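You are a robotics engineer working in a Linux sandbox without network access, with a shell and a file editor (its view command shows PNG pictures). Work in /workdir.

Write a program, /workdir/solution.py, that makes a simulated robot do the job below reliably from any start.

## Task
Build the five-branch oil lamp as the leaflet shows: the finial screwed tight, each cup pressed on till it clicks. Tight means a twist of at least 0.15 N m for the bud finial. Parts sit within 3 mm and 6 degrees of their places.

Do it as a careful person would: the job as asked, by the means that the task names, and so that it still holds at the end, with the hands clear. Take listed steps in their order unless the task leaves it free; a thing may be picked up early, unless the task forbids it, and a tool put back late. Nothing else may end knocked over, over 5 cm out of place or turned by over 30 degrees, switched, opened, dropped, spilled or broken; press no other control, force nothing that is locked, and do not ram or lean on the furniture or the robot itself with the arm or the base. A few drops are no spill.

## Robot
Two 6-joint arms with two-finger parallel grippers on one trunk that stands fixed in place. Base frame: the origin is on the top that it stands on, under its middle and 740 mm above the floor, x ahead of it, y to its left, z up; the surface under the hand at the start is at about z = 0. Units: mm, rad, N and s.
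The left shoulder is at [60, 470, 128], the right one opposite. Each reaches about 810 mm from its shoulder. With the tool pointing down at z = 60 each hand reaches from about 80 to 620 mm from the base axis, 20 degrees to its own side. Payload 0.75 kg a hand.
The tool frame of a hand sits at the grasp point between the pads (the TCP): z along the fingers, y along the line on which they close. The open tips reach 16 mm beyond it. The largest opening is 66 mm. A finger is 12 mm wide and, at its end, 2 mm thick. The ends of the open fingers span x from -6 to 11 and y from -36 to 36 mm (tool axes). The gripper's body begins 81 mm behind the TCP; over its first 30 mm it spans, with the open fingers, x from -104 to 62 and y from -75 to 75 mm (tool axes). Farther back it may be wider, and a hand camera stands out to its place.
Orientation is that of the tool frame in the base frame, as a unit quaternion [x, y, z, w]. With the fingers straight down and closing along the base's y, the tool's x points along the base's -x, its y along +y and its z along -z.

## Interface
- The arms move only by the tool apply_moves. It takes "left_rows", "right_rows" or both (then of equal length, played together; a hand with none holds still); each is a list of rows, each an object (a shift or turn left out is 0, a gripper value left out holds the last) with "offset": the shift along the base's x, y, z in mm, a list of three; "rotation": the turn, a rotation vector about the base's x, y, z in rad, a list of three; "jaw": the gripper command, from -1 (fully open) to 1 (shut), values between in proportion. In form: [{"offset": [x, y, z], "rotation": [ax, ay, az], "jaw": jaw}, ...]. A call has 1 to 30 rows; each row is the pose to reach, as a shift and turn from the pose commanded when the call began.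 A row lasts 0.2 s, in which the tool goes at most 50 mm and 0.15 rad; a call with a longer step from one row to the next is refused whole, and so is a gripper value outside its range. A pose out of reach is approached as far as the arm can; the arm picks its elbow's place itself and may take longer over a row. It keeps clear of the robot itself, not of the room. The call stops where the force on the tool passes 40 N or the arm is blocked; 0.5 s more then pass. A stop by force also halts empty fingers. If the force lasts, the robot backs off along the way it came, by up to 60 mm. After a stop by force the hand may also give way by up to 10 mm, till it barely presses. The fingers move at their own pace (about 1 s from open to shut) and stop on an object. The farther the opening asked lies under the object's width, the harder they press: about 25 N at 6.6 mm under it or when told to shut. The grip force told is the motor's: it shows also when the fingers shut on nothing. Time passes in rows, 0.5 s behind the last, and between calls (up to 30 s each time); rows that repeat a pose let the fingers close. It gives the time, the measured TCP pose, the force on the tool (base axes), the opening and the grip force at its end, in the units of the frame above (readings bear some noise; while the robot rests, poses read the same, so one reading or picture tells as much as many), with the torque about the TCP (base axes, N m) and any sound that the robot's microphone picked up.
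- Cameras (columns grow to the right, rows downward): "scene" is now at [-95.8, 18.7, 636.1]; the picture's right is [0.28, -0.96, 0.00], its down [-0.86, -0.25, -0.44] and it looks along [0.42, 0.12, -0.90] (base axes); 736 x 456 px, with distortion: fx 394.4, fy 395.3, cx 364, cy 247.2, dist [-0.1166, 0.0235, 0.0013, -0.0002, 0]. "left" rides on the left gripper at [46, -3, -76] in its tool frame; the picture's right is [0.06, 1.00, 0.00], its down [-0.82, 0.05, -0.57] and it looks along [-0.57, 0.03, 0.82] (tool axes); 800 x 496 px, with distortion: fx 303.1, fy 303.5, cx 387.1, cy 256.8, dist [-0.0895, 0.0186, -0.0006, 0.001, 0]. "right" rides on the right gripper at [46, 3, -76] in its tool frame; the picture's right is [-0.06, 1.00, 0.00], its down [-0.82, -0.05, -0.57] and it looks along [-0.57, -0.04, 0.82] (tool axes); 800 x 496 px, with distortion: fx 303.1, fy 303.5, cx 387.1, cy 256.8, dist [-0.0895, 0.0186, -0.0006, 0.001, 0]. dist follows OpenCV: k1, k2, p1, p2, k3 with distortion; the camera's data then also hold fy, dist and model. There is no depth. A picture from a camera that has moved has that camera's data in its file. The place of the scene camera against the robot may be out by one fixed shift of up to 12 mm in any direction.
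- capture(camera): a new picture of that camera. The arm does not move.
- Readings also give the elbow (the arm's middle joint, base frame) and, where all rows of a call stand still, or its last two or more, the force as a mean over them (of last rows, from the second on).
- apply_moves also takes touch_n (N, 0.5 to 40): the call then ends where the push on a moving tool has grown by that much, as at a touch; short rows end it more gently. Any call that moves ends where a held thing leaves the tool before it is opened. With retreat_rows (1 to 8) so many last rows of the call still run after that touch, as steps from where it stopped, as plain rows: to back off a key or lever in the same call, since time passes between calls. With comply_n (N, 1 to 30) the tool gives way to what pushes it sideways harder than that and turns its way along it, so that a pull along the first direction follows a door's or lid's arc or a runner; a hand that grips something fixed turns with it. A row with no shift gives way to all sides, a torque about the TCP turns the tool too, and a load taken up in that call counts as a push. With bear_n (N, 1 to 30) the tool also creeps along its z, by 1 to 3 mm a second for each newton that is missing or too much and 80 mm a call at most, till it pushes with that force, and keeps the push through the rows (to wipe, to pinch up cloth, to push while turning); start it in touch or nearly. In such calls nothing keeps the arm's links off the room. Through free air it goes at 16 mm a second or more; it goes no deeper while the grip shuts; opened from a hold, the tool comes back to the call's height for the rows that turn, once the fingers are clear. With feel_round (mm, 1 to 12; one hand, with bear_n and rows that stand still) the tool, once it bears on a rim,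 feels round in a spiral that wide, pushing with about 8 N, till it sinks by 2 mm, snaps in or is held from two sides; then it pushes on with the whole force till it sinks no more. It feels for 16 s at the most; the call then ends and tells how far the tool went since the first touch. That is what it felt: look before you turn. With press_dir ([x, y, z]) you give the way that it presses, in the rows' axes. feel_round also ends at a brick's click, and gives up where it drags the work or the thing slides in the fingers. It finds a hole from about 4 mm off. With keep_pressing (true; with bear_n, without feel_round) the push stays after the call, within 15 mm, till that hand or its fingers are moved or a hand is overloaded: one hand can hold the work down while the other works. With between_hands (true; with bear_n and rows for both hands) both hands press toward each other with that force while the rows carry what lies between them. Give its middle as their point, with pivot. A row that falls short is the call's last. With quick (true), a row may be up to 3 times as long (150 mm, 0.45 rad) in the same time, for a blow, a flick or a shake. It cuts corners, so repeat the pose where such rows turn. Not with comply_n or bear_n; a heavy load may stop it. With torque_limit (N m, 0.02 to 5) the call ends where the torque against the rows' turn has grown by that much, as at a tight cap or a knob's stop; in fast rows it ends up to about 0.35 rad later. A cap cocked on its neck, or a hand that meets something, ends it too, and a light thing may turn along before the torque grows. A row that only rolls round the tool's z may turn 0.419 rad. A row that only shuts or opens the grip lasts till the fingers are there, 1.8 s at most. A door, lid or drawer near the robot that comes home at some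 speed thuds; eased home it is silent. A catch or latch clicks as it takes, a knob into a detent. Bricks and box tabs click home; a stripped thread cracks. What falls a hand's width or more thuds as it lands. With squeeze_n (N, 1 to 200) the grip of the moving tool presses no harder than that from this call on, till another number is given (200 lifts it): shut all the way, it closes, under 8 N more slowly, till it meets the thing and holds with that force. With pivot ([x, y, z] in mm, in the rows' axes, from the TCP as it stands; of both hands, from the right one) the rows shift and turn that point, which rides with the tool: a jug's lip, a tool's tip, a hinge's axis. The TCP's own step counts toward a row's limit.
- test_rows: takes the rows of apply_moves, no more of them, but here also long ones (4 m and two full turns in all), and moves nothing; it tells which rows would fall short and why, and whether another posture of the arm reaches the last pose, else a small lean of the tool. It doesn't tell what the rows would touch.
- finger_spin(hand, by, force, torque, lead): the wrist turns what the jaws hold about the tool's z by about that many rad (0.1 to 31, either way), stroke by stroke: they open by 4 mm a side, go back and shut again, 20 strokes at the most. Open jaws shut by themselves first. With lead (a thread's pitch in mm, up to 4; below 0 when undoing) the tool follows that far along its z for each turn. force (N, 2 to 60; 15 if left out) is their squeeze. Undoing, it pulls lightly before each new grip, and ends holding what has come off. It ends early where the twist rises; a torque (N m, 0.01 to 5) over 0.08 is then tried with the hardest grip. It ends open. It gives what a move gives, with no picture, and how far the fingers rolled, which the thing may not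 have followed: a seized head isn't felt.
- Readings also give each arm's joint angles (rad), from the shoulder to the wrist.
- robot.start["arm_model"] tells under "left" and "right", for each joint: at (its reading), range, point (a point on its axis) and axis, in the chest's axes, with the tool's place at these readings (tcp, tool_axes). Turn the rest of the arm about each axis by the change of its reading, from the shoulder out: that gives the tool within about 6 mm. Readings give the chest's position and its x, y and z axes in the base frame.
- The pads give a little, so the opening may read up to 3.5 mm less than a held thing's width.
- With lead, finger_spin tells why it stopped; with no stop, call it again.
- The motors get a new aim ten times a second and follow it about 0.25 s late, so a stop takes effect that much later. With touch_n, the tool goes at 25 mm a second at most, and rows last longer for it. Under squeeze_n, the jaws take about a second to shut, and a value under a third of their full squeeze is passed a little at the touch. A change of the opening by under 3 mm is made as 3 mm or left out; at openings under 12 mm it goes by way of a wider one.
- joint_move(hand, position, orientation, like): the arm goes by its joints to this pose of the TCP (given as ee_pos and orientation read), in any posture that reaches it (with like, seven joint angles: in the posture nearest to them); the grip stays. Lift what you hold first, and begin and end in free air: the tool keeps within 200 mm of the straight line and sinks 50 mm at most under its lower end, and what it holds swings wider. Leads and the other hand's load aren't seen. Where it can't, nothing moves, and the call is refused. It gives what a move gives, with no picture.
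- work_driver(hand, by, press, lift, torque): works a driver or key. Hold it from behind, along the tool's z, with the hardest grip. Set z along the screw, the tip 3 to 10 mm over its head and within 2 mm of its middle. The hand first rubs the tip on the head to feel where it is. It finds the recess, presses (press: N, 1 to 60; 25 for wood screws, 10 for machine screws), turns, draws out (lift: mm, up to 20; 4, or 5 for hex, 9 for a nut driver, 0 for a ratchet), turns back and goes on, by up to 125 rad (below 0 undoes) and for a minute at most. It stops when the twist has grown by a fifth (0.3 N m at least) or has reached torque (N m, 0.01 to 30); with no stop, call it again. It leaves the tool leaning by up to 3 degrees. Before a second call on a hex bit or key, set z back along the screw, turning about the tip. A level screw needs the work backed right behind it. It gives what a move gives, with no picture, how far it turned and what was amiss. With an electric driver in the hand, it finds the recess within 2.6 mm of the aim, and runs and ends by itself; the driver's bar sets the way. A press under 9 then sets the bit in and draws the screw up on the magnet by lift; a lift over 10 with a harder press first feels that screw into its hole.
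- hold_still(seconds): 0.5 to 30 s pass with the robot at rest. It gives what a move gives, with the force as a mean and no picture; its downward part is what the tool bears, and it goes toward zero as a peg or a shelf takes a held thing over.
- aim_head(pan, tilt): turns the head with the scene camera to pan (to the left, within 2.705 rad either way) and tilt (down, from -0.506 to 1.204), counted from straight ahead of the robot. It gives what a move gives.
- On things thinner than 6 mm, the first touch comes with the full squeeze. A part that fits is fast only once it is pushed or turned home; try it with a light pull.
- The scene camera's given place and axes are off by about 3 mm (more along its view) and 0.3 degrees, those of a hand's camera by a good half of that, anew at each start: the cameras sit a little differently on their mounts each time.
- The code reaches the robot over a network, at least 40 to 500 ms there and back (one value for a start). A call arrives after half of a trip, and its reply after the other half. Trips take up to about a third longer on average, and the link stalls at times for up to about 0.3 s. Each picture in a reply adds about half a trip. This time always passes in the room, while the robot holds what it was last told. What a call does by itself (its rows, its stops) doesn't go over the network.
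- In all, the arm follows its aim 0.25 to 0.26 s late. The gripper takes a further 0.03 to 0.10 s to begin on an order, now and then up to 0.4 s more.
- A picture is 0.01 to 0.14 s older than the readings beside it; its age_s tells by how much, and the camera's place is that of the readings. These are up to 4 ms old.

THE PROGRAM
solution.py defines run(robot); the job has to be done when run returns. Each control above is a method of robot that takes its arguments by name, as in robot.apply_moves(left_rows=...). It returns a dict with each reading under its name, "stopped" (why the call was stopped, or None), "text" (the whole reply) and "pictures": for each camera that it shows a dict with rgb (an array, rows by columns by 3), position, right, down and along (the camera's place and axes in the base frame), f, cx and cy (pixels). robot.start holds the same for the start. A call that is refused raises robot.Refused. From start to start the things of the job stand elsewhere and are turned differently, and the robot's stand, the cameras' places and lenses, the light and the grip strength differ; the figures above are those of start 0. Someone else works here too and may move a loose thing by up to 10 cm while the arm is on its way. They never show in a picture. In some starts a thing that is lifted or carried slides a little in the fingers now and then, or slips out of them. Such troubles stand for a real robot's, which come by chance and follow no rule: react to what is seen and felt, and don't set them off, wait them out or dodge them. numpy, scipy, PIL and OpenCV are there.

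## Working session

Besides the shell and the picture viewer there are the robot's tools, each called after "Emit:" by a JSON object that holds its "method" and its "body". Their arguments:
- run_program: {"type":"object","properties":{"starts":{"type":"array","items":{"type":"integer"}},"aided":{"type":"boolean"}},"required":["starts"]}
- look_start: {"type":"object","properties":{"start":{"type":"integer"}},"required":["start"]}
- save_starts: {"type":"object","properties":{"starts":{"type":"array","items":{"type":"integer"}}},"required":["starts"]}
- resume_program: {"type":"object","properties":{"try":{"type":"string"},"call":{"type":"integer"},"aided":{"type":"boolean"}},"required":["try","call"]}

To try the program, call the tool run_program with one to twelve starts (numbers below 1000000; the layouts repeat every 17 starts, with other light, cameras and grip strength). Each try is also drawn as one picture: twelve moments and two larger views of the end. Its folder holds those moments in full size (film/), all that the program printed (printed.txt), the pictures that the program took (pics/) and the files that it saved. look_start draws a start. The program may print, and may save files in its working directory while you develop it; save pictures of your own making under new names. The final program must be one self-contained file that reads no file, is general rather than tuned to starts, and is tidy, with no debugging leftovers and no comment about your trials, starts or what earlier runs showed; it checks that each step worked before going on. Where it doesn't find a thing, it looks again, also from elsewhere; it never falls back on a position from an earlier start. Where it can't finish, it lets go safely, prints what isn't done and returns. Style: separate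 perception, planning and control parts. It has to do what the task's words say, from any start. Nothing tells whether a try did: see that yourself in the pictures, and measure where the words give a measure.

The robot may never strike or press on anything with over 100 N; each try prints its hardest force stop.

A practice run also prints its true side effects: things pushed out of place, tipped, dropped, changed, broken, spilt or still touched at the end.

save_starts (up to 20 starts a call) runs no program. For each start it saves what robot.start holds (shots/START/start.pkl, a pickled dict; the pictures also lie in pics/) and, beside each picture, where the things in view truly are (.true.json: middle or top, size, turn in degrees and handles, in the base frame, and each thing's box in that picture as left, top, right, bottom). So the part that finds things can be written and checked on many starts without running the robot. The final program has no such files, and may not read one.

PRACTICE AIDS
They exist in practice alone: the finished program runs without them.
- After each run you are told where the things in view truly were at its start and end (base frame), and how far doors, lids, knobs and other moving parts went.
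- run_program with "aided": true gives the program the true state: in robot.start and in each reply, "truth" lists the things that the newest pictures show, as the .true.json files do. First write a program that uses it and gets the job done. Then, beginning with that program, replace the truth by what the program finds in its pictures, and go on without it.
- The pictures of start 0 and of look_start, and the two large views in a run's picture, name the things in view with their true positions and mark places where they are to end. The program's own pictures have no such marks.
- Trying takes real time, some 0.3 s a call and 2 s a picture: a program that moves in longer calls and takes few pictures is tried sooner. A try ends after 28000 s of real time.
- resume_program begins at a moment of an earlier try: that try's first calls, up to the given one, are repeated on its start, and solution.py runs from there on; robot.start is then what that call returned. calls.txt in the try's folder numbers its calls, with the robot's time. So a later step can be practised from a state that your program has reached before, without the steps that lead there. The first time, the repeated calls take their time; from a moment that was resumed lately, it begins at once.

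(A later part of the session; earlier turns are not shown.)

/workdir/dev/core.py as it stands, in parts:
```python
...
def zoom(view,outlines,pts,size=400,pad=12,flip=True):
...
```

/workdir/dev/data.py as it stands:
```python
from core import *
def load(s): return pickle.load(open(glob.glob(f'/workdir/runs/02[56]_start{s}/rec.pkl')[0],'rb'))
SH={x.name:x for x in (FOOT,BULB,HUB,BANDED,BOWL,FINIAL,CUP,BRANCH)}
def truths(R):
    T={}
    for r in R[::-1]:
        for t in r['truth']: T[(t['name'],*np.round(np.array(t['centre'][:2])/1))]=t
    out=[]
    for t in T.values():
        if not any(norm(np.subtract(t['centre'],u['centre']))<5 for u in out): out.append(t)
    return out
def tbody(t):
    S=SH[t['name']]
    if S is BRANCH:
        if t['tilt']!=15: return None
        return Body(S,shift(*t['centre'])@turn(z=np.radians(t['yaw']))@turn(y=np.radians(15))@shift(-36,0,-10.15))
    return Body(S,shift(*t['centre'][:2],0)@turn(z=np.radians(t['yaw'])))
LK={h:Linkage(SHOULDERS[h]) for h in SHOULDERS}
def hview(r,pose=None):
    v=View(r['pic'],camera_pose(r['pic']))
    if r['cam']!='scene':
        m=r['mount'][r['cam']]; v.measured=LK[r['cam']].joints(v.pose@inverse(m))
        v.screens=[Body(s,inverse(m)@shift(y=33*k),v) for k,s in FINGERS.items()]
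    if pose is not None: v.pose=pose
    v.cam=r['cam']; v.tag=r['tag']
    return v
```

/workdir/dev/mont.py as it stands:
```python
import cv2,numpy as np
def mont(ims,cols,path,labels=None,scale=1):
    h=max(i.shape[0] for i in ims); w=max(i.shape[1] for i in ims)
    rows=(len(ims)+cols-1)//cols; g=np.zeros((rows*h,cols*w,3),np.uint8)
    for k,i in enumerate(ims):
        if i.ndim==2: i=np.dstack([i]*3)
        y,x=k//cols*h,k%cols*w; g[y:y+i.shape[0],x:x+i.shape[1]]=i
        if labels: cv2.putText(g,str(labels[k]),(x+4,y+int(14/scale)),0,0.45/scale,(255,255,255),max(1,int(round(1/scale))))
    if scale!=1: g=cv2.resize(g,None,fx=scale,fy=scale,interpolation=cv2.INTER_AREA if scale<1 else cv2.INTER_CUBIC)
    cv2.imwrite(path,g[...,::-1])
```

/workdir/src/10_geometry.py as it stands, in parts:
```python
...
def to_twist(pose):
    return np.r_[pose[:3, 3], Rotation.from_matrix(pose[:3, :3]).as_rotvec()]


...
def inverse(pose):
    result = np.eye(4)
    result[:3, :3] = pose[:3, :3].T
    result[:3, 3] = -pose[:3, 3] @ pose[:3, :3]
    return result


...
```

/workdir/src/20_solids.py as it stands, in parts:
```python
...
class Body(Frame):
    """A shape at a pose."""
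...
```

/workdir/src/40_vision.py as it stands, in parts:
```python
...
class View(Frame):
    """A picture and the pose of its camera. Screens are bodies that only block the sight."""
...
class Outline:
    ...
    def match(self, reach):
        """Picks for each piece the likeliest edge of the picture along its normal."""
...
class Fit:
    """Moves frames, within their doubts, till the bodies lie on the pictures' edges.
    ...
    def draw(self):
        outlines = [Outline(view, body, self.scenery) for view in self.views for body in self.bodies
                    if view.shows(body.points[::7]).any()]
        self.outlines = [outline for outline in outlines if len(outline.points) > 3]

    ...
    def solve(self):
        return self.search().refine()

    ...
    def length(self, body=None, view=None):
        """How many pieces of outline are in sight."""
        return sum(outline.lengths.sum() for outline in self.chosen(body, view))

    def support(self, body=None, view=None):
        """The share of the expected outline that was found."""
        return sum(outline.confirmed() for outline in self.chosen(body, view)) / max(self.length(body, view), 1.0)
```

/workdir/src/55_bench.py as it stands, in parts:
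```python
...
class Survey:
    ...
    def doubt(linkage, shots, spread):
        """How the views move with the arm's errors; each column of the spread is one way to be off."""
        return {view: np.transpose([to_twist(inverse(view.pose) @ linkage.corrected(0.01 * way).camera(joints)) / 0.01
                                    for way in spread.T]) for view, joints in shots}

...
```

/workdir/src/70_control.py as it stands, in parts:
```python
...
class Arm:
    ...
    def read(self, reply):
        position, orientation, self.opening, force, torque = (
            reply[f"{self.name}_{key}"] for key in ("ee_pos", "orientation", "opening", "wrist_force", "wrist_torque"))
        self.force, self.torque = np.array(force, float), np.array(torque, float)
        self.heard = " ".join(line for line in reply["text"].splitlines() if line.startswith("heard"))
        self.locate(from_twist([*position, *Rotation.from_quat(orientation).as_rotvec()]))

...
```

```bash
cd /workdir && cat src/70_control.py src/90_job.py; cat dev/hooks.py; cat build.py; cat dev/tr.sh
```

```text
# ======================================================================================
# Control, part 1: driving one soft arm
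# ======================================================================================


class Setback(Exception):
    """A step did not go as meant; it may be tried again after a fresh look."""


class Arm:
    """Keeps track of one arm and leads it so that the tool, not just the command, arrives."""

    ROW_SHIFT, ROW_TURN, MOST_ROWS = 40.0, 0.135, 30
    BREAKAWAY = 0.0008  # the joint motion that is worth taking up the whole of a joint's friction for
    LEAST_DRAG = 6.0  # the upward force that the joints' friction feigns on the way down
    SMOOTH_JOINTS = [0, 2, 4]  # the others stick too much for small steps

    def __init__(self, robot, name):
        self.robot, self.name = robot, name
        self.linkage = self.nominal = Linkage(SHOULDERS[name])
        self.hand, self.held, self.drag = Frame(np.eye(4)), None, self.LEAST_DRAG
        self.read(robot.start)
        self.aim = self.joints + self.sag(self.joints)
        self.linkage = Linkage(SHOULDERS[name], inverse(self.pose) @ camera_pose(robot.start["pictures"][name]))
        self.parking = self.nominal.posture(0, 250, 290)

    @property
    def pose(self):
        return self.hand.pose

    @property
    def lag(self):
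        """How far each joint's command lies beyond what merely bears the arm's weight."""
        return self.aim - self.sag(self.joints) - self.joints

    @property
    def load(self):
        return WEIGHTS[self.held.shape] if self.held else 0.0

    @property
    def pressure(self):
        """About how hard the tool bears down, beyond the drag of the joints."""
        return self.force[2] + self.load - self.drag

    def sag(self, joints):
        shoulder, elbow = self.linkage.levers(joints)
        return np.array([0, -4.5e-5 * shoulder, -1.9e-5 * elbow, 0, 0, 0]) * (1 + 0.13 * self.load)

    def friction(self, joints):
        """The lag that each joint can be trusted to bear without moving."""
        return 0.00085 * np.array([1, 5 + 0.033 * self.linkage.levers(joints)[0], 6, 1, 1, 1])

    def excess(self):
        """The part of the lag that friction does not account for."""
        friction = self.friction(self.joints)
        return self.lag - np.clip(self.lag, -friction, friction)

    def locate(self, measured_pose):
        self.joints = self.nominal.joints(measured_pose)
        self.hand.pose = self.linkage.pose(self.joints)

    def read(self, reply):
        position, orientation, self.opening, force, torque = (
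            reply[f"{self.name}_{key}"] for key in ("ee_pos", "orientation", "opening", "wrist_force", "wrist_torque"))
        self.force, self.torque = np.array(force, float), np.array(torque, float)
        self.heard = " ".join(line for line in reply["text"].splitlines() if line.startswith("heard"))
        self.locate(from_twist([*position, *Rotation.from_quat(orientation).as_rotvec()]))

    def look(self):
        picture = self.robot.capture(camera=self.name)["pictures"][self.name]
        self.locate(camera_pose(picture) @ inverse(self.linkage.mount))
        view = View(picture, self.linkage.camera(self.joints))
        view.screens = arm_bodies(self.linkage, self.joints, self.opening)[3:]
        for finger in view.screens:
            finger.attach(view)
        return view

    def send(self, aims, opening=None):
        """Commands the joint angles one after the other, splitting steps that are too long for one row."""
        rows = [self.aim]
        for aim in aims:
            step = difference(self.nominal.pose(aim), self.nominal.pose(rows[-1]))
            count = int(max(norm(step[:3]) / 47, norm(step[3:]) / 0.144)) + 1
            rows.extend(np.linspace(rows[-1], aim, count + 1)[1:])
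        for first in range(1, len(rows), self.MOST_ROWS):
            self.play(rows[first:first + self.MOST_ROWS], opening)

    def play(self, aims, opening):
        begin = self.nominal.pose(self.aim)
        steps = [difference(self.nominal.pose(aim), begin).tolist() for aim in aims]
        rows = [{"offset": step[:3], "rotation": step[3:]} for step in steps]
        if opening is not None:
            rows[0]["jaw"] = float(np.clip(1 - 2 * opening / OPEN, -1, 1))
        reply = self.robot.apply_moves(**{f"{self.name}_rows": rows})
        self.read(reply)
        self.aim = aims[-1]
        if reply["stopped"]:
            self.aim = self.aim - self.lag
            raise Setback(reply["stopped"])

    def follow(self, path, opening=None):
        """Leads the joints along the path; the command runs ahead by what sag and friction take."""
        lag, before, aims = self.lag - self.excess(), self.joints, []
        for joints in path:
            friction = self.friction(joints)
            lag = np.clip(lag + friction * (joints - before) / self.BREAKAWAY, -friction, friction)
            aims.append(joints + self.sag(joints) + lag)
            before = joints
        self.send(aims, opening)

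    def swing(self, goal, opening=None):
        """Moves straight in joint space through free air, easing in and out."""
        probes = [self.linkage.pose(joints) for joints in np.linspace(self.joints, goal, 9)]
        steps = np.array([difference(after, before) for before, after in zip(probes, probes[1:])])
        rows = 8 * max(norm(steps[:, :3], axis=1).max() / self.ROW_SHIFT,
                       norm(steps[:, 3:], axis=1).max() / self.ROW_TURN)
        shares = np.cumsum([0.5] + [1] * int(max(rows - 0.3, 0)) + [0.6, 0.2, 0])
        self.follow(self.joints + np.outer(shares / shares[-1], goal - self.joints), opening)
        self.aim = self.aim - self.excess()

    def glide(self, goal, pace=15.0):
        """Moves the tool on a straight line, by so many mm a row."""
        step = difference(goal, self.pose)
        if norm(step[3:]) < 0.005:
            step[3:] = 0
        count = int(max(norm(step[:3]) / pace, norm(step[3:]) / self.ROW_TURN)) + 1
        shares = np.minimum(np.arange(1, count + 2) / count, 1)
        self.follow(self.linkage.joints(np.array([displaced(self.pose, share * step) for share in shares])))

    def nudge(self, step, point=None):
        """Shifts a point that rides with the tool (else the TCP) by a few mm; the tool's lean gives a little."""
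        local = np.zeros(3) if point is None else apply(inverse(self.pose), point)
        axes = np.eye(6)[self.SMOOTH_JOINTS]
        rates = np.array([apply(self.linkage.pose(self.joints + 1e-4 * axis), local) - apply(self.pose, local)
                          for axis in axes]) / 1e-4
        aim = self.aim + np.linalg.solve(rates @ rates.T + 100 * np.eye(3), rates @ step) @ axes
        self.send([aim, aim])

    def push(self, step):
        """Shifts the command, whatever the tool does: against something the push grows with it."""
        aim = self.nominal.joints(shift(*step) @ self.nominal.pose(self.aim))
        self.send([aim, aim])

    def roll(self, angle):
        count = int(abs(angle) / self.ROW_TURN) + 1
        self.send(self.aim + np.outer(np.arange(1, count + 1) / count, [0, 0, 0, 0, 0, angle]))

    def trim(self, goal, sideways=1.2, upward=1.5):
        """Takes out what is left of the way to the goal."""
        for _ in range(6):
            miss = difference(goal, self.pose)[:3]
            if norm(miss[:2]) < sideways and abs(miss[2]) < upward:
                return
            if norm(miss) > 5:
                self.glide(goal, 5)
            else:
                self.nudge(0.8 * miss)

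    def grip(self, opening):
        self.send([self.aim], opening)
# ======================================================================================
# The job
# ======================================================================================


class Job:
    def __init__(self, robot):
        self.worker = Worker(robot)
        self.bench, self.planner = self.worker.bench, self.worker.planner

    def begin(self):
        self.worker.unfold()
        self.worker.survey()

    def step(self):
        bench, planner = self.bench, self.planner
        self.worker.take_stock()
        if len(bench.lamp) == 1:
            step, blocking = planner.best_stand()
            moved = Body(FOOT, shift(*step) @ bench.foot.world)
            if blocking:
                return self.worker.perform(planner.move_aside(blocking[0], [moved]))
            if step.any():
                return self.worker.slide_foot(planner.slide(step))
        shape = KIT[len(bench.lamp)]
        parts = sorted((body for body in bench.loose if body.shape is shape), key=lambda body: norm(body.middle - bench.foot.middle))
        move = next(filter(None, map(planner.next_move, parts)), None)
        if not move:
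            raise Setback(f"no way to mount a {shape.name}")
        self.worker.perform(move)


def run(robot):
    job = Job(robot)
    job.begin()
    while len(job.bench.lamp) < len(KIT):
        job.step()

# ---- development hooks (not part of the final program) ----
import pickle,sys,time,os,traceback,glob
sys.path.insert(0,'/workdir/dev')
cv2.setNumThreads(1); np.set_printoptions(precision=2,suppress=True,linewidth=200)
_G=globals(); _K=np.array([1,1,1,57.3,57.3,57.3])
class _D: calls=0; depth=0; f=None; robot=None; pics=0; shots=[]; sinking=None
def log(*a): print(' '*_D.depth+' '.join(('%.2f'%x if isinstance(x,(float,np.floating)) else str(x)) for x in a),file=_D.f,flush=True)
class _Robot:
    def __init__(s,r): s.r=r; s.start=r.start; s.Refused=r.Refused
    def __getattr__(s,n):
        def f(**k):
            _D.calls+=1; x=_D.last=getattr(s.r,n)(**k)
            if x.get('stopped'): log('!! STOP',x['stopped'])
            for l in x['text'].split('\n'):
                if l.startswith('heard'): log('!!',l,'#%d'%_D.calls)
            return x
        return f
_names={id(v):k for k,v in _G.items() if isinstance(v,(Shape,type)) and not k.startswith('_')}
class _P(pickle.Pickler):
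    def persistent_id(s,x): return 'robot' if isinstance(x,_Robot) else _names.get(id(x))
class _U(pickle.Unpickler):
    def persistent_load(s,k): return _D.robot if k=='robot' else _G[k]
def _dump(o,p):
    with open(p,'wb') as f: _P(f).dump(o)
def _load(p): return _U(open(p,'rb')).load()
def _desc(a):
    if isinstance(a,Move):
        g=a.grip.pose; return '%s %s at %s grip %s lean %.2f%s -> %s %s q %s'%(a.arm.name,a.part.shape.name,a.part.middle.round(),apply(g,PAD).round(),np.pi-lean(g),'io'[int(g[0,0]>0)],'seat' if a.station.seat else 'table',a.station.pose[:3,3].round(),a.arm.linkage.joints(a.station.pose@g))
    return a.name if isinstance(a,Arm) else a.shape.name if isinstance(a,Body) else ''
def _trace(cls,name,save=False,args=False):
    f=getattr(cls,name,None)
    if f is None: return
    def g(self,*a,**k):
        log(name,'#%d'%_D.calls,'t%.0f'%(time.time()-_D.t0),*([_desc(x) for x in a] if args else []))
        if save: _dump((_D.job,self,name,a),'state_%d_%s.pkl'%(_D.calls,name))
        _D.depth+=1
        try:
            r=f(self,*a,**k)
            if isinstance(r,(bool,np.bool_)): log('->',r)
            return r
        except Setback as e:
            if not hasattr(e,'seen'): e.seen=1; log('!! SETBACK',e,'#%d'%_D.calls); print('setback #%d'%_D.calls,e)
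            raise
        finally: _D.depth-=1
    setattr(cls,name,g)
_vi=View.__init__
def _v(s,p,*a):
    _vi(s,p,*a); s.n=_D.calls; s.meta={k:v for k,v in p.items() if k!='rgb'}
    if _D.f: cv2.imwrite('v%d.png'%s.n,s.rgb[...,::-1])
View.__init__=_v
def _shot(tag,views,bodies):
    for v in views: _D.shots.append((tag,v.n,v.meta,v.world,[(b.shape,b.world) for b in v.screens],[(b.shape,b.world) for b in bodies]))
    f=Fit(views,bodies,[]); f.draw()
    for o in f.outlines: o.match(1.0)
    return f
def _wrapfit(name,get):
    f=getattr(Bench,name)
    def g(self,*a):
        views,bodies,watch=get(self,*a); before=[b.world for b in watch]; r=f(self,*a); fit=_shot(name,views,bodies)
        ch=[to_twist(inverse(watch[0].parent.world@shift(*PAD))@watch[0].world@inverse(before[0])@watch[0].parent.world@shift(*PAD))*_K] if name=='locate_held' else [difference(b.world,w)*_K for b,w in zip(watch,before)]
        log(name,'v%d'%views[-1].n,r,np.array([fit.support(view=v) for v in views]),fit.support(watch[-1]),*ch); return r
    setattr(Bench,name,g)
_wrapfit('locate',lambda s,p,v:(v,[p],[p])); _wrapfit('locate_held',lambda s,p,v:([v],[p],[p])); _wrapfit('locate_lamp',lambda s,v,b:(v,s.lamp,list(dict.fromkeys([s.foot,b]))))
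def _wraparm(name):
    f=getattr(Arm,name)
    def g(s,*a,**k):
        f(s,*a,**k); ex=difference(s.linkage.pose(s.joints+s.excess()),s.pose)[:3]
        x=['miss',difference(a[0],s.pose)*_K] if name in('glide','trim') else ['miss',difference(s.linkage.pose(a[0]),s.pose)[:3]] if name=='swing' else [np.array(a[0]),'Tz',s.torque[2],'q5',s.joints[5],s.pose[:3,3]] if name=='roll' else [s.opening] if name=='grip' else [np.array(a[0]),'at',apply(s.held.world,_D.sinking[0])-_D.sinking[1] if _D.sinking and s.held else s.pose[:3,3]]
        log('.'+name,'#%d'%_D.calls,*x,'F',s.force,'p%.1f'%s.pressure,'ex',ex.round(1))
    setattr(Arm,name,g)
def _jac(L,q): return np.array([difference(L.pose(q+1e-5*e),L.pose(q)) for e in np.eye(6)])/1e-5
def _tau(a): return _jac(a.nominal,a.joints)@np.r_[a.force/1000,a.torque]
_D.rec=[]; _play=Arm.play
def _pl(s,*a,**k):
    try: return _play(s,*a,**k)
    finally: _D.rec.append(dict(n=_D.calls,arm=s.name,aim=s.aim,q=s.joints,F=s.force,T=s.torque,tau=_tau(s),held=bool(s.held),t=_D.last['clock'],j=_D.last[s.name+'_joint angles']))
Arm.play=_pl
exec(open('/workdir/dev/case.py').read())
for _n in 'glide trim swing roll grip nudge push'.split(): _wraparm(_n)
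for _c in [c for c in list(_G.values()) if isinstance(c,type) and c.__name__ in('Worker','Fitter','Job','Porter','Scout')]:
    if 'sink' in _c.__dict__:
        def _sk(s,arm,tip,mouth,*a,_f=_c.sink,**k): _D.sinking=(tip,mouth); return _f(s,arm,tip,mouth,*a,**k)
        _c.sink=_sk
    for _n in 'survey take_stock grasp carry set_down gauge enter sink inspect tighten recover rub'.split():
        if _n in _c.__dict__: _trace(_c,_n)
    for _n in 'step stack screw plug press'.split():
        if _n in _c.__dict__: _trace(_c,_n,True)
    for _n in 'perform slide_foot'.split():
        if _n in _c.__dict__: _trace(_c,_n,False,True)
_run=run; _ji=Job.__init__
def _j(s,r): _D.job=s; _ji(s,r)
Job.__init__=_j
def run(robot):
    _D.f=open('trace.txt','w'); _D.robot=_Robot(robot); _D.t0=time.time()
    try:
        if RESUME:
            _D.job,obj,name,a=_load('/workdir/runs/%s/state_%d_%s.pkl'%RESUME); _D.calls=RESUME[1]; resumed(_D.job,obj,name,a)
        else: _run(_D.robot)
    except Setback: pass
    except Exception: log(traceback.format_exc()); print(traceback.format_exc()[-100:])
    finally:
        _dump(_D.shots,'shots.pkl'); _dump(_D.rec,'rec.pkl'); print('calls',_D.calls,'real %.0f cpu %.0f'%(time.time()-_D.t0,time.process_time()),'lamp',len(_D.job.bench.lamp))
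import glob,sys
s='\n\n'.join(open(f).read() for f in sorted(glob.glob('/workdir/src/*.py')))
if 'final' not in sys.argv:
    s='import os\nos.environ["OMP_NUM_THREADS"]=os.environ["OPENBLAS_NUM_THREADS"]="1"\n'+s+open('/workdir/dev/hooks.py').read().replace("exec(open('/workdir/dev/case.py').read())",open('/workdir/dev/case.py').read())
open('/workdir/solution.py','w').write(s); exec(compile(s,'solution.py','exec'),{}); print(s.count('\n'),'lines')
#!/bin/bash
# tr.sh run from-call to-call [grep -v pattern]
awk -v a=$2 -v b=$3 '{ if (match($0,/#[0-9]+/)) n=substr($0,RSTART+1,RLENGTH-1)+0; if (n>=a && n<=b) print }' /workdir/runs/$1/trace.txt | grep -v "${4:-^$}" | sed 's/  */ /g; s/\[ /[/g; s/ \]/]/g' | cut -c1-170
```

```bash
cd /workdir && cat src/80_skills.py
```

```text
# ======================================================================================
# Control, part 2: looking round, carrying parts and mounting them
# ======================================================================================


class Worker:
    """Both arms, one at work while the other is parked, and the head."""

    # Bearing toward the other arm, distance, height, pitch, sway and roll of a hand that looks over the table.
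    LOOKOUTS = ((0.95, 250, 290, -0.2, 0, 0), (0.6, 400, 260, 0, 0, -1.3), (0.15, 380, 130, 0.1, 0, -1.4),
                (0.7, 240, 140, 0.2, 0.45, 0), (0.7, 240, 140, 0.2, -0.45, 0), (0.95, 400, 260, 0, 0, 1.5),
                (1.25, 400, 250, -0.1, 0, 0.3))
    HEAD = (0.0, 1.0)

    def __init__(self, robot):
        self.robot = robot
        self.arms = [Arm(robot, name) for name in SHOULDERS]
        self.bench = Bench()
        self.planner = Planner(self.bench, self.arms)
        self.head_error = np.eye(4)

    # Getting about

    def unfold(self):
        for arm in self.arms:
            arm.swing(arm.joints - [0, 0.13, 0, 0, 0, 0])
            arm.swing(arm.parking)
        self.robot.aim_head(pan=self.HEAD[0], tilt=self.HEAD[1])

    def travel(self, arm, goal, opening=None):
        route = self.planner.room(arm).route(arm.joints, goal, max(arm.opening, opening or 0), arm.held)
        if route is None:
            raise Setback("there is no free way for the arm")
        for joints in route:
            arm.swing(joints, opening)

    def park(self, arm):
        if abs(arm.joints - arm.parking).max() > 0.1:
            self.travel(arm, arm.parking)

    def withdraw(self, arm, part):
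        """Draws the open hand back from a part."""
        way = self.planner.room(arm, [part]).free_way(arm.pose, -arm.pose[:3, 2], APPROACH, arm.opening, margin=-2)
        arm.glide(arm.pose @ shift(z=-way), 12)

    # Looking round

    def overview(self):
        picture = self.robot.capture(camera="scene")["pictures"]["scene"]
        return View(picture, self.head_error @ camera_pose(picture))

    def lookouts(self, arm):
        """Pictures of the hand's camera from all over its side of the table."""
        inward = -np.sign(arm.linkage.shoulder[1])
        for lookout in self.LOOKOUTS:
            joints = arm.linkage.posture(*np.multiply(lookout, [inward, 1, 1, 1, inward, inward]))
            if self.planner.room(arm).clearance(joints, OPEN) > 20:
                self.travel(arm, joints, OPEN)
                yield arm.look()

    def survey(self):
        view = self.overview()
        given = view.pose
        self.bench.review_furniture(view)
        self.bench.review(view)
        survey = Survey(self.bench, view)
        for arm in self.arms:
            for shot in self.lookouts(arm):
                survey.add(arm, shot)
            self.park(arm)
        survey.finish()
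        self.head_error = view.pose @ inverse(given) @ self.head_error

    def take_stock(self):
        """Checks where everything lies; what the scene camera doesn't show is looked for with the hands."""
        for arm in self.arms:
            self.park(arm)
        views = [self.overview()]
        self.bench.review_furniture(views[0])
        self.bench.review(views[0])
        for arm in self.arms:
            for view in self.lookouts(arm) if self.bench.missing() else ():
                self.bench.find_missing(view, views)
                if not self.bench.missing():
                    break
            self.park(arm)

    # Carrying

    def grasp(self, move):
        """Closes in on a part, looking at it on the way, and shuts the fingers on it."""
        arm, part, grip = move.arm, move.part, move.grip
        part.pose = part.pose @ move.spin
        self.travel(arm, arm.linkage.joints(part.world @ grip.pose @ shift(z=-APPROACH)), grip.opening)
        views = []
        for way in (20, 0):
            views.append(arm.look())
            if not self.bench.locate(part, views):
                raise Setback(f"the {part.shape.name} is not where it was")
            arm.glide(shift(z=1) @ part.world @ grip.pose @ shift(z=-way), 4 + way / 2)
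        arm.trim(part.world @ grip.pose)
        arm.grip(0)
        if abs(arm.opening - grip.width + 1) > 3.5:
            arm.grip(grip.opening)
            raise Setback(f"the fingers did not get hold of the {part.shape.name}")
        pads = shift(*PAD)
        slip = to_twist(inverse(arm.pose @ pads) @ part.world @ grip.pose @ pads) * [1, 0, 1, 0, 1, 0]
        return arm.pose @ pads @ from_twist(slip) @ inverse(grip.pose @ pads)

    def pick(self, move):
        arm, part = move.arm, move.part
        part.attach(arm.hand, self.grasp(move))
        self.bench.loose.remove(part)
        arm.held = part
        arm.glide(shift(z=50) @ arm.pose, 10)
        self.check_hold(arm, arm.look())

    def check_hold(self, arm, view):
        if not self.bench.locate_held(arm.held, view):
            raise Setback(f"the {arm.held.shape.name} does not show in the hand as it should")

    def carry(self, arm, station):
        """Brings what the arm holds into the free air at a station."""
        arm.drag = arm.LEAST_DRAG
        self.travel(arm, arm.linkage.joints(shift(*station.lead) @ station.pose @ inverse(arm.held.pose)))

    def release(self, arm, opening):
        part, arm.held = arm.held, None
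        part.attach(None)
        arm.grip(opening)
        return part

    def set_down(self, arm, station, opening):
        part = arm.held
        self.carry(arm, station)
        self.check_hold(arm, arm.look())
        arm.glide(shift(z=4) @ station.pose @ inverse(part.pose), 8)
        self.sink(arm, part.shape.middle, apply(station.pose, part.shape.middle), 0.3, sideways=4)
        self.release(arm, opening).pose = shift(*(part.middle - apply(station.pose, part.shape.middle))[:2]) @ station.pose
        self.bench.loose.append(part)
        self.withdraw(arm, part)
        self.bench.locate(part, [arm.look()])

    def slide_foot(self, move):
        arm, foot = move.arm, move.part
        self.grasp(move)
        step = move.station.pose[:3, 3] - foot.world[:3, 3]
        goal, begin = shift(*step[:2]) @ arm.pose, arm.pose
        count = int(norm(step) / 4) + 1
        for _ in range(2 * count):
            left = difference(goal, arm.pose)[:2]
            if left @ unit(step[:2]) < 2:
                break
            arm.push([*(unit(left) * min(norm(left), 8)), 0])
        arm.glide(arm.pose)
        foot.pose = shift(*difference(arm.pose, begin)[:2]) @ foot.pose
        arm.grip(move.grip.opening)
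        self.withdraw(arm, foot)
        if not self.bench.locate(foot, [arm.look()]):
            raise Setback("the foot did not come along")

    # Mounting

    def sink(self, arm, tip, mouth, depth, sideways=0.7, force=4.0):
        """Lowers the tip of what is held in small steps to so far under the mouth; False if it meets something."""
        for _ in range(30):
            point = apply(arm.held.world, tip)
            miss, height = (mouth - point)[:2], (point - mouth)[2]
            if height < -depth:
                return True
            if height > 2:
                arm.drag += np.clip(arm.pressure - 0.5, 0, 2)
            if arm.pressure > force:
                return False
            steering = height > -1.5
            down = np.clip(abs(height) / 2, 1.2, 3) * (not steering or norm(miss) < sideways + 0.4 * max(height, 0))
            arm.nudge([*(0.7 * miss * steering), -max(down, 0.3)], point)
        return False

    def gauge(self, arm, station):
        """Measures the seat from three places side by side, and then what is held."""
        room, middle, views = self.planner.room(arm), shift(*station.lead) @ station.pose @ inverse(arm.held.pose), []
        for side in (1, -1):
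            across = side * middle[:3, 1]
            arm.glide(shift(*across * room.free_way(middle, across, 40, arm.opening, arm.held, margin=8)) @ middle)
            views.append(arm.look())
            views[-1].screens.append(Body(arm.held.shape, arm.held.world))
        arm.glide(middle)
        views.append(arm.look())
        self.check_hold(arm, views[-1])
        views[-1].screens.append(Body(arm.held.shape, arm.held.world))
        if not self.bench.locate_lamp(views, station.seat.parent):
            raise Setback("the lamp is not where it was")

    def poise(self, arm, pose):
        """Holds the part in a pose; one that is round keeps its turn about its axis."""
        if arm.held.shape is not BRANCH:
            pose = pose @ turn(z=heading((inverse(pose) @ arm.held.world)[:3, 0]))
        arm.glide(pose @ inverse(arm.held.pose), 6)

    def enter(self, arm, mouth, depth):
        """Sets the hole in the held part's underside over a peg whose top is at the mouth (a pose)."""
        ahead = unit(arm.pose[:3, 0] * [1, 1, 0])
        for along, across in ((0, 0), (1.3, 0), (-1.3, 0), (0, 1.3), (0, -1.3), (2.6, 0), (-2.6, 0)):
            self.poise(arm, mouth @ shift(z=8))
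            self.check_hold(arm, arm.look())
            if self.sink(arm, np.zeros(3), mouth[:3, 3] + along * ahead + across * np.cross(UP, ahead), depth):
                return
        raise Setback(f"the {arm.held.shape.name} does not go on")

    def leave_on(self, arm, seat, opening):
        part = self.release(arm, opening)
        part.attach(seat, seat.world @ turn(z=heading((inverse(seat.world) @ part.world)[:3, 0])))
        self.bench.lamp.append(part)
        return part

    def inspect(self, arm, part):
        self.withdraw(arm, part)
        self.bench.locate_lamp([arm.look()], part)

    def stack(self, move):
        arm, part, seat = move.arm, move.part, move.station.seat
        self.enter(arm, self.bench.foot.world @ shift(z=ROD_TOP), 4)
        height = (part.world - seat.world)[2, 3]
        left = height - self.planner.room(arm).free_way(arm.pose, -UP, height, move.grip.opening, margin=2)
        for stride in (8, 14, 22, 32, 42, 50):
            height = max(height - stride, left, 3)
            self.poise(arm, seat.world @ shift(z=height))
            if height <= max(left, 3):
                break
        self.inspect(arm, self.leave_on(arm, seat, move.grip.opening))

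    def screw(self, move):
        arm, part, seat = move.arm, move.part, move.station.seat
        self.enter(arm, self.bench.foot.world @ shift(z=ROD_TOP), 3)
        self.sink(arm, np.zeros(3), apply(self.bench.foot.world, ROD_TOP * UP), 8)
        for stroke in range(16):
            if self.tighten(arm):
                break
            arm.grip(38)
            arm.roll(-np.pi / 4 * round((arm.joints[5] + 2.36) / (np.pi / 4)))
            height = max(ROD_TOP - 5 - 0.7 * stroke - seat.pose[2, 3], 0) + move.grip.pose[2, 3]
            arm.trim(displaced(arm.pose, [*(apply(seat.world, height * UP) - arm.pose[:3, 3]), 0, 0, 0]), 0.7, 2)
            arm.grip(0)
        self.inspect(arm, self.leave_on(arm, seat, OPEN))

    def tighten(self, arm):
        """One stroke of the wrist; tells whether the finial came tight in it."""
        while arm.joints[5] < 2.3:
            twist = abs(arm.torque[2])
            arm.roll(min(0.4 if twist < 0.1 else 0.12, 2.4 - arm.joints[5]))
            if abs(arm.torque[2]) > 0.3:
                return True
        return False

    def rub(self, arm, tip, direction, level):
        """Draws the tip of what is held lightly along what it rests on; tells whether it sank to the level."""
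        for _ in range(12):
            point = apply(arm.held.world, tip)
            if point[2] < level:
                return True
            arm.nudge(0.7 * direction + UP * np.clip(0.4 * (arm.pressure - 3), -1, 1), point)
        return False

    def plug(self, move):
        arm, part, seat = move.arm, move.part, move.station.seat
        tip = -TENON_LENGTH * UP
        for side in (1, -1, 1, -1):
            corner = unit(np.array([1.0, side, 0]))
            landing = seat.world @ from_twist([*-2.2 * corner, *0.1 * np.cross(UP, corner)])
            self.poise(arm, shift(z=8) @ landing @ shift(*-tip))
            self.check_hold(arm, arm.look())
            self.sink(arm, tip, landing[:3, 3], 3, force=2.5)
            if self.rub(arm, tip, seat.world[:3, :3] @ corner, seat.world[2, 3] - 3):
                break
        self.poise(arm, seat.world @ shift(z=(part.world - seat.world)[2, 3] - 2))
        self.sink(arm, tip, seat.world[:3, 3], TENON_LENGTH + 2)
        if (part.world - seat.world)[2, 3] > 1:
            raise Setback("the tenon does not go in")
        self.inspect(arm, self.leave_on(arm, seat, move.grip.opening))

    def press(self, move):
        arm, seat = move.arm, move.station.seat
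        self.enter(arm, seat.world @ shift(z=PIN_TOP - PIN_SEAT), 2)
        light = arm.force[2]
        while "snap" not in arm.heard and arm.force[2] < light + 28:
            arm.push(-2.5 * UP)
        self.poise(arm, seat.world)
        self.inspect(arm, self.leave_on(arm, seat, move.grip.opening))

    def perform(self, move):
        self.pick(move)
        if move.station.seat is None:
            self.set_down(move.arm, move.station, move.grip.opening)
        else:
            if move.part.shape is FINIAL:
                roll = move.arm.linkage.joints(move.station.pose @ move.grip.pose)[5]
                move = move._replace(station=move.station._replace(pose=move.station.pose @ turn(z=roll + 2.36)))
            self.carry(move.arm, move.station)
            self.gauge(move.arm, move.station)
            {FINIAL: self.screw, BRANCH: self.plug, CUP: self.press}.get(move.part.shape, self.stack)(move)
```

```bash
cd /workdir && cat > dev/sinks.py <<'E'
import sys,re,glob
for d in sys.argv[1:]:
    ctx='';cur=None
    for l in open(d+'/trace.txt'):
        w=l.split()
        if not w: continue
        if w[0] in('stack','screw','plug','press','set_down'): ctx=w[0]
        if w[0]=='.nudge' and cur is not None:
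            m=re.findall(r'\[([^\]]*)\]',l); cur.append('%.1f:%.0f'%(float(m[1].split()[2]),float(m[2].split()[2])))
        elif cur is not None:
            if ctx in('plug',): print(d[-7:],ctx,' '.join(cur),w[1] if w[0]=='->' else '')
            cur=None
        if w[0] in('sink','rub'): cur=[w[0],w[1]]
E
python dev/sinks.py runs/031_start{10,5,6}; tail -5 runs/031_start0/trace.txt | cut -c1-200; grep -h perform runs/031_start10/trace.txt | tail -11 | sed 's/  */ /g' | cut -c1-170; cat dev/ed.py
```

```text
start10 plug sink #449 7.2:4 4.0:4 0.2:3 0.2:3 0.1:4 -1.4:3 -1.8:2 -1.9:3 -2.0:6 -4.7:3 True
start10 plug rub #459 True
start10 plug sink #460 -6.3:-0 -8.3:-0 -10.4:1 -12.2:1 -13.8:4 -14.0:7 -14.1:9 -14.3:10 False
start10 plug sink #493 3.0:4 2.4:1 1.8:3 -0.0:4 -0.2:4 -0.8:8 -1.0:14 False
start10 plug rub #500 -1.2:10 -1.3:6 -2.7:2 -2.9:1 -3.0:3 True
start10 plug sink #506 -5.8:5 -9.5:6 -11.5:6 -14.1:14 False
start10 plug sink #553 5.5:2 3.6:4 0.9:4 -0.3:6 -0.7:10 False
start10 plug rub #558 -0.8:8 -1.6:-1 -1.8:-0 -2.0:2 -3.4:4 True
start10 plug sink #564 -6.0:5 -7.6:7 -10.8:7 -13.8:7 -14.5:14 False
start10 plug sink #595 -0.7:0 -0.1:2 -0.1:2 0.9:-5 0.8:-0 1.0:-2 1.1:-1 0.4:3 0.3:-1 0.4:-1 0.6:1 0.6:-0 0.6:5 0.5:6 -0.7:5 -0.7:1 -0.7:6 -0.6:6 -0.6:3 -0.8:5 -0.8:7 -1.8:8 False
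start10 plug rub #617 -1.9:8 -1.9:7 -3.3:8 True
start10 plug sink #621 -5.1:1 -5.8:6 -8.0:8 -12.2:7 -13.5:6 -16.8:7 True
start10 plug sink #672 5.5:-2 4.4:0 0.7:-3 0.7:-1 0.7:-0 0.8:-3 0.7:1 0.9:1 -0.3:3 -0.4:4 -2.4:4 -4.5:1 True
start10 plug rub #684 True
start10 plug sink #685 -13.0:3 -13.1:3 -13.2:5 -13.1:7 -13.2:8 -13.2:9 -13.2:9 False
_start5 plug sink #457 4.5:5 2.3:4 2.0:4 0.7:4 0.1:10 False
_start5 plug rub #462 0.1:3 -0.0:7 -0.3:7 -1.0:8 -1.8:7 -2.2:7 -2.4:6 -3.0:7 True
_start5 plug sink #471 -3.3:2 -3.1:9 -3.2:14 False
_start6 plug sink #450 2.1:4 2.0:4 1.4:4 -0.2:7 -0.4:12 False
_start6 plug rub #455 -0.4:2 -0.5:4 -0.8:7 -1.1:7 -1.3:8 -2.5:2 -3.3:5 True
_start6 plug sink #463 -9.7:4 -12.6:7 -14.0:12 False
_start6 plug sink #491 10.9:1 6.7:1 4.1:2 1.4:3 0.7:2 0.1:3 -1.1:2 -1.0:4 -1.1:5 -1.1:4 -1.1:4 -1.1:-1 -1.1:2 -1.1:3 -1.3:9 False
_start6 plug rub #506 -1.4:4 -1.4:7 -1.5:8 -1.6:6 -1.8:6 -5.7:4 True
_start6 plug sink #513 -7.8:-0 -11.5:-0 -13.2:0 -13.5:3 -13.5:3 -13.7:7 -13.8:9 False
_start6 plug sink #566 5.8:-1 3.8:-1 1.9:-1 0.3:0 0.7:-1 0.7:-1 0.4:1 0.2:2 0.4:2 0.4:2 0.1:4 0.3:2 0.2:5 0.1:6 -1.1:7 -1.6:7 -1.6:7 -2.4:8 False
_start6 plug rub #584 -3.2:7 True
_start6 plug sink #586 -3.1:1 -3.1:6 -3.4:10 False
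   .nudge #205 [0.3  0.82 1.57] at [146.33  49.82  29.02] F [ -3.1 -15.1  -0.9] p-6.9 ex [ 1.9 -2.3  0.1]
   .trim #205 miss [ 0.08  0.5  -0.43 -0.11 -0.1   0.04] F [ -3.1 -15.1  -0.9] p-6.9 ex [ 1.9 -2.3  0.1]
   .grip #206 25.20 F [ -2.4 -13.5   0.8] p-5.2 ex [ 1.9 -1.9  0. ]
  !! STOP stopped in row 7 (right hand): the held thing left the tool; the commanded pose is now the measured one
  !! SETBACK stopped in row 7 (right hand): the held thing left the tool; the commanded pose is now the measured one #207
 perform #474 t1287 left scroll branch at [489. 329. 14.] grip [22. 0. 14.] lean 0.50o -> seat [307. 138. 99.] q [-1.04 -0.09 2.12 0.29 0.69 -0.66]
 perform #515 t1392 left scroll branch at [184. 381. 14.] grip [16. 0. 11.] lean 0.90o -> table [168. 281. 13.] q [-1.51 0.02 2.48 0.61 1.09 0.65]
 perform #536 t1437 left scroll branch at [199. 300. 14.] grip [22. 0. 14.] lean 0.50o -> seat [332. 145. 99.] q [-0.59 0.12 1.86 -0.6 1.09 1.52]
 perform #574 t1506 left scroll branch at [509. 564. 14.] grip [28. 0. 16.] lean 0.40o -> seat [347. 125. 99.] q [-0.71 0.63 1.03 -0.31 1.8 2.42]
 perform #632 t1617 left scroll branch at [167. 588. 14.] grip [28. 0. 16.] lean 0.70o -> table [218. -81. 13.] q [-1.36 0.75 1.15 0.36 0.99 2.11]
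 perform #654 t1665 right scroll branch at [ 249. -100. 14.] grip [16. 0. 11.] lean 0.60o -> seat [331. 104. 98.] q [ 0.98 0.76 0.9 0.46 1.17 -0.97]
 perform #697 t1760 left wick cup at [491. 87. 13.] grip [ 0. 0. 19.] lean 0.15i -> seat [254. 177. 125.] q [-0.99 -0.09 1.94 -0.02 1.16 -0.13]
 perform #750 t1879 left wick cup at [196. 2. 13.] grip [ 0. 0. 19.] lean 0.30i -> seat [352. 210. 124.] q [-0.73 -0.07 1.94 -0.02 0.96 -0.2 ]
 perform #789 t1966 right wick cup at [ 374. -137. 13.] grip [ 0. 0. 19.] lean 0.45i -> seat [254. 73. 123.] q [ 1.22 0.47 1.25 0.02 0.99 -0.17]
 perform #841 t2070 right wick cup at [ 446. -129. 13.] grip [ 0. 0. 19.] lean 0.45i -> seat [351. 41. 125.] q [ 1.06 0.53 1.13 -0.04 1.06 0.05]
 perform #907 t2274 left wick cup at [146. -95. 13.] grip [ 0. 0. 19.] lean 0.30i -> seat [413. 127. 125.] q [-0.64 0.44 1.23 -0.35 1.45 1.47]
def edit(p,*pairs):
    p='/workdir/'+p; s=open(p).read()
    for a,b in zip(pairs[::2],pairs[1::2]):
        assert s.count(a)==1,(s.count(a),a); s=s.replace(a,b)
    open(p,'w').write(s)
def method(p,name,new):
    """replace def name(...) (top level or method) by new text"""
    import re
    p='/workdir/'+p; L=open(p).read().split('\n')
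    idx=[i for i,l in enumerate(L) if re.match(r'\s*def %s\('%name,l)]; assert len(idx)==1,(name,idx)
    i=idx[0]; ind=len(L[i])-len(L[i].lstrip()); j=i+1
    while j<len(L) and (not L[j].strip() or len(L[j])-len(L[j].lstrip())>ind): j+=1
    while not L[j-1].strip(): j-=1
    new=new.strip('\n')
    L[i:j+(0 if new else 1)]=new.split('\n') if new else []; open(p,'w').write('\n'.join(L))
```

```bash
cd /workdir && cat > dev/rolls.py <<'E'
import sys,re
for d in sys.argv[1:]:
    print(d); cur=[]; L=[]
    for l in open(d+'/trace.txt'):
        w=l.split()
        if w and w[0]=='.roll': cur.append(('(%d)' if float(w[2])<0 else '%d' if float(w[2])>.2 else '%d.')%round(-100*float(w[4])))
        if w and w[0]=='.roll' and float(w[2])<0: L.append(' '.join(cur)); cur=[]
    L.append(' '.join(cur)); print(len(L),'strokes'); print('\n'.join(L[:1]+L[-4:]))
E
python dev/rolls.py runs/031_start{10,5,6}; ls runs/031_start10 | grep -v '^v[0-9]\|^state'; sed -n 1,3p runs/031_start10/calls.txt | cut -c1-300
```

```text
runs/031_start10
9 strokes
0 -8 -1 -7 -6 -4 -3 -5 0 -2 0 0 (5)
-5 -8 -5 -2 -5 -1 -3 -2 -3 -5 -2 -3 (4)
-4 -6 -6 -6 -6 -5 -7 -8 -3 -5 0 -6 (2)
-6 -4 -5 -6 -1 -2 -8 -2 -6 -2 1 -3 (3)
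-6 -4 -13 -11. -19. -15. -19. -22. -25. -26. -25. -27. -30. -19. -30. -27. -23. -30. -24. -25. -34.
runs/031_start5
9 strokes
-7 -1 -4 -6 -5 -4 -7 0 -3 -1 -3 -7 (4)
-2 -2 -5 -6 -6 -3 -7 -7 -6 -3 -9 -10 (1)
-4 0 -5 -8 -3 -4 -4 -6 -7 -8 -7 -4 (5)
-4 -3 -6 -5 -4 -5 -2 -9 -5 -6 -2 -10 (-1)
-18 -23. -30. -31.
runs/031_start6
9 strokes
-6 -11 -7. -7 -1 -3 -1 -7 -4 -4 -7 -6 -6 (2)
-10 -2. -3 -6 0 -2 -1 -4 -2 -9 -3 -4 -6. (4)
-6 -4 -4 -5 -5 -3 -5 -3 -8 -7 -4 -7 (7)
-7 -6 -5 3 -3 -4 -3 -3 -5 -8 -11 -11. -19. (2)
-24 -34.
calls.txt
film
film.png
pics
printed.txt
rec.pkl
shots.pkl
solution.py
trace.txt
1 1.4 s apply_moves
2 3.5 s apply_moves
3 5.1 s apply_moves
```

```bash
cd /workdir && cat dev/core.py; cat dev/t_plan.py; cat dev/par.sh; ls dev
```

```text
import glob,os,pickle,sys,time,json
sys.path.insert(0,'/workdir/dev')
for f in sorted(glob.glob('/workdir/src/*.py')): exec(compile(open(f).read(),f,'exec'))
from mont import mont
np.set_printoptions(precision=2,suppress=True,linewidth=170)
def overlay(view,outlines,k=2,box=None,flip=True):
    im=cv2.resize(view.rgb,None,fx=k,fy=k,interpolation=cv2.INTER_CUBIC)
    for o in outlines:
        if o.view is not view: continue
        ok=(abs(o.misses())<1)&(o.trust>0.08) if o.targets is not None else np.ones(len(o.points),bool)
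        for u,g,kind in zip(o.pixels(),ok,o.kinds):
            cv2.circle(im,tuple(np.int32(((u+.5)*k-.5)*16)),18,[(0,255,255),(0,0,255),(0,255,0)][kind] if g else (255,0,0),-1,cv2.LINE_AA,4)
    if box is not None:
        x0,y0,x1,y1=np.int32(np.maximum(box,0)*k); im=im[y0:y1,x0:x1]
    return im[::-1,::-1] if flip else im
def zoom(view,outlines,pts,size=400,pad=12,flip=True):
    u=view.project(pts); u=np.clip(u,0,view.size); c=(u.min(0)+u.max(0))/2; r=(u.max(0)-u.min(0)).max()/2+pad
    k=size/(2*r); im=cv2.warpAffine(view.rgb,np.array([[k,0,size/2-k*c[0]],[0,k,size/2-k*c[1]]]),(size,size),flags=cv2.INTER_CUBIC)
    for o in outlines:
        if o.view is not view: continue
        ok=(abs(o.misses())<1)&(o.trust>0.08) if o.targets is not None else np.ones(len(o.points),bool)
        for p,g,kind in zip(o.pixels(),ok,o.kinds):
            cv2.circle(im,tuple(np.int32(((p-c)*k+size/2)*16)),16,[(0,255,255),(0,0,255),(0,255,0)][kind] if g else (255,0,0),-1,cv2.LINE_AA,4)
    return np.ascontiguousarray(im[::-1,::-1]) if flip else im
from data import *
cv2.setNumThreads(1)
SHAPES=[FOOT,BULB,HUB,BANDED,BOWL,FINIAL,CUP,BRANCH,BOARD,LEAFLET,MAST,ARM_BASE]
class A:
    def __init__(s,h,e): s.name=h; s.linkage=Linkage(SHOULDERS[h],errors=e); s.park=s.joints=s.linkage.posture(0,250,290); s.opening=66; s.held=None
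def setup(s):
    d=pickle.load(open(f'/workdir/tmp/svbdcfgh{s}.pkl','rb')); B=Bench(); bs=[Body(SHAPES[k],p) for k,p in d['bodies']]; B.leaflet,B.board=bs[:2]; [B.add(b) for b in bs[2:]]
    arms=[A(h,e) for h,e in d['errors'].items()]; return B,arms,Planner(B,arms)
def do(m):
    a=m.arm; T=m.part.world@m.spin@m.grip.pose; n=[]
    def go(q,o):
        try: n.append(len(P.room(a).route(a.joints,q,o,a.held)))
        except TypeError: r=P.room(a); n.append('X(%.0f %.0f %.2f)'%(r.clearance(a.joints,o,a.held),r.clearance(q,o,a.held),a.linkage.leeway(q)))
    go(a.linkage.joints(T@shift(z=-70)),m.grip.opening); B.loose.remove(m.part); a.held=Body(m.part.shape,inverse(m.grip.pose)); a.joints=a.linkage.joints(shift(z=50)@T)
    U=m.station.pose@m.grip.pose; go(a.linkage.joints(shift(*m.station.lead)@U),m.grip.width); a.held=None
    m.part.pose=m.station.pose.copy()
    if m.station.seat: m.part.pose[:3,3]=m.station.seat.world[:3,3]; m.part.attach(m.station.seat); B.lamp.append(m.part)
    else: B.loose.append(m.part)
    a.joints=a.linkage.joints(U@shift(z=-P.room(a,[m.part]).free_way(U,-U[:3,2],70,m.grip.opening))); go(a.park,66 if m.part.shape is FINIAL else m.grip.opening); a.joints=a.park
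    g=m.grip.pose; print(' %s%s:%s'%(m.part.shape.name.split()[-1][:3] if m.part.shape not in(BULB,BANDED) else m.part.shape.name[:3],'' if m.station.seat else '~',a.name[0])+('%.0f,%.1f%s'%(apply(g,PAD)[0],np.pi-lean(g),'io'[int(g[0,0]>0)]) if m.part.shape is BRANCH else '%.1f'%(np.pi-lean(g)))+'/'+''.join(map(str,n)),end='')
if __name__=='__main__':
  for s in map(int,sys.argv[1:]):
    t0=time.process_time(); B,arms,P=setup(s); print(s-17,end=':')
    step,bl=P.best_stand()
    if step.any():
        print(' slide',step[:2],end='')
        for b in bl: do(P.move_aside(b,[Body(FOOT,shift(*step)@B.foot.world)]))
        B.foot.pose=shift(*step)@B.foot.pose
    for k,sh in enumerate(KIT[1:]):
        if k==5:
            for b in list(B.loose):
                if norm((b.middle-B.foot.middle)[:2])<170 and not P.move_aside(b,obstacles=P.finished_lamp()): print(' aside',end=''); do(P.move_aside(b))
        for i in range(5):
            part=min([b for b in B.loose if b.shape is sh],key=lambda b:norm(b.middle-B.foot.middle)) if i==0 else m.part
            m=P.next_move(part)
            if not m:
                g=P.goals(sh); c=Chain(P,part,g,P.rests(part)); c.easiest(); print(' FAIL',sh.name,part.middle,len(c.checked),np.isfinite(c.least[:1+len(g)]).sum(1),np.bincount([min(k[0],len(g)+1) for k in c.checked]),end=''); B.loose.remove(part); part.attach(g[0].seat,g[0].seat.world); B.lamp.append(part); break
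            do(m)
            if m.station.seat: break
    print(' t%.0f'%(time.process_time()-t0))
#!/bin/bash
export OMP_NUM_THREADS=1 OPENBLAS_NUM_THREADS=1; cd /workdir/dev
timeout 280 python -u $1 17 18 19 20 21 22 23 24 25 > ../tmp/o1.txt 2>&1 &
timeout 280 python -u $1 26 27 28 29 30 31 32 33 > ../tmp/o2.txt 2>&1; wait; cat ../tmp/o1.txt ../tmp/o2.txt
__pycache__
arm1.py
cal1.py
cal2.py
cal3.py
cal4.py
case.py
col.py
core.py
data.py
ed.py
exp.py
hooks.py
ident.py
ident2.py
ident3.py
ident4.py
ident5.py
ident6.py
ident7.py
ident8.py
ident9.py
lay.py
leaf.py
lib0.py
models0.py
mont.py
par.sh
plot.py
rect.py
ref.py
ref2.py
ref3.py
ref4.py
rolls.py
shapeba.py
side.py
sinks.py
t1.py
t2.py
t3.py
t4.py
t5.py
t_find.py
t_plan.py
t_survey.py
top.py
tr.sh
v0.py
```

```bash
cd /workdir/dev && cat > shots.py <<'E'
from core import *
cv2.setNumThreads(1)
class U(pickle.Unpickler):
    def persistent_load(s,k): return None if k=='robot' else globals()[k]
def load(run,name): return U(open('/workdir/runs/%s/%s'%(run,name),'rb')).load()
def mkview(run,sh):
    tag,n,meta,world,screens,bodies=sh
    v=View(dict(meta,rgb=cv2.imread('/workdir/runs/%s/v%d.png'%(run,n))[...,::-1]),world); v.screens=[Body(*s) for s in screens]; v.n=n
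    return v,[Body(*b) for b in bodies]
def show(run,ns,size=330,which=-1,pad=40):
    ims=[]
    for n in ns:
        sh=[s for s in load(run,'shots.pkl') if s[1]==n][-1]; v,bs=mkview(run,sh); f=Fit([v],bs,[]); f.draw(); [o.match(1.0) for o in f.outlines]
        im=zoom(v,f.outlines,bs[which].points,size,pad); cv2.putText(im,str(n),(4,16),0,.5,(255,255,255)); ims.append(im)
    return ims
def save(ims,cols=4,p='/workdir/tmp/m.png'):
    ims=ims+[0*ims[0]]*(-len(ims)%cols); cv2.imwrite(p,np.vstack([np.hstack(ims[i:i+cols]) for i in range(0,len(ims),cols)])[...,::-1])
if __name__=='__main__': ims=show(sys.argv[1],list(map(int,sys.argv[2:]))); save(ims,min(4,len(ims)))
E
cat > t_insp.py <<'E'
from shots import *
import re
K=np.array([1,1,1,57.3,57.3,57.3])
for run in sys.argv[1:]:
    T=open('/workdir/runs/%s/trace.txt'%run).read(); ns=[int(x) for x in re.findall(r'inspect #.*?locate_lamp v(\d+)',T,re.S)]
    for sh in load(run,'shots.pkl'):
        if sh[1] in ns:
            v,bs=mkview(run,sh); p=bs[-1]; w=p.world
            f=Fit([v],[p],[p.doubt(1.5,[0.04,0.04,0.04*bool(p.shape.period)])],bs).solve()
            print(run[4:],sh[1],p.shape.name,'len %.0f sup %.2f'%(f.length(),f.support()),(to_twist(inverse(w)@p.world)*K).round(1))
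E
python t_insp.py 031_start10 031_start6
```

```text
start10 74 bulb stem len 184 sup 0.84 [-0.1 -0.1  0.1 -0.1 -0.  -0. ]
start10 111 five-hole hub len 430 sup 0.90 [ 0.1 -0.  -0.1 -0.  -0.  -0. ]
start10 152 banded stem len 268 sup 0.86 [ 0.1  0.1 -0.   0.1 -0.  -0. ]
start10 185 top bowl len 382 sup 0.89 [-0.6 -0.   0.4 -0.   0.4  0. ]
start10 403 bud finial len 93 sup 0.57 [ 1.6  0.4  0.9 -1.6  3.4 -0.4]
start10 471 scroll branch len 210 sup 0.94 [-0.1 -0.  -0.4  0.1  0.6  0.1]
start10 513 scroll branch len 200 sup 0.89 [-0.2  0.  -0.  -0.1  2.9 -0.1]
start10 572 scroll branch len 202 sup 0.82 [-0.3  0.1  0.1 -0.   0.5 -0.1]
start10 630 scroll branch len 213 sup 0.28 [ 1.6  1.7 -1.2 -0.1  1.4  2.2]
start10 695 scroll branch len 242 sup 0.27 [ 3.3  0.1 -2.8 -0.2  5.3  0.9]
start10 748 wick cup len 315 sup 0.37 [ 1.7  0.1  1.5  1.6 -2.  -0. ]
start10 787 wick cup len 288 sup 0.81 [-0.5  0.1  0.5  0.1  0.5 -0. ]
start10 839 wick cup len 303 sup 0.75 [-0.1 -0.   0.1 -0.1  0.2 -0. ]
start10 905 wick cup len 288 sup 0.16 [ 2.   3.8  1.5 -3.7  2.5 -0. ]
start6 73 bulb stem len 165 sup 0.83 [ 1.  -0.1  0.2 -0.1 -1.3 -0. ]
start6 118 five-hole hub len 409 sup 0.85 [ 0.1  0.  -0.1 -0.1 -0.1 -0. ]
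start6 160 banded stem len 275 sup 0.82 [ 0.2 -0.1 -0.3 -0.1 -0.1 -0. ]
start6 197 top bowl len 458 sup 0.91 [-0.1  0.   0.1  0.1  0.3 -0. ]
start6 404 bud finial len 88 sup 0.41 [ 0.9 -0.4  0.9  1.   3.3 -0.3]
start6 469 scroll branch len 190 sup 0.87 [-0.8  0.1  0.2  0.3  0.9  0. ]
start6 523 scroll branch len 221 sup 0.96 [-0.3 -0.   0.3 -0.   0.8  0. ]
```

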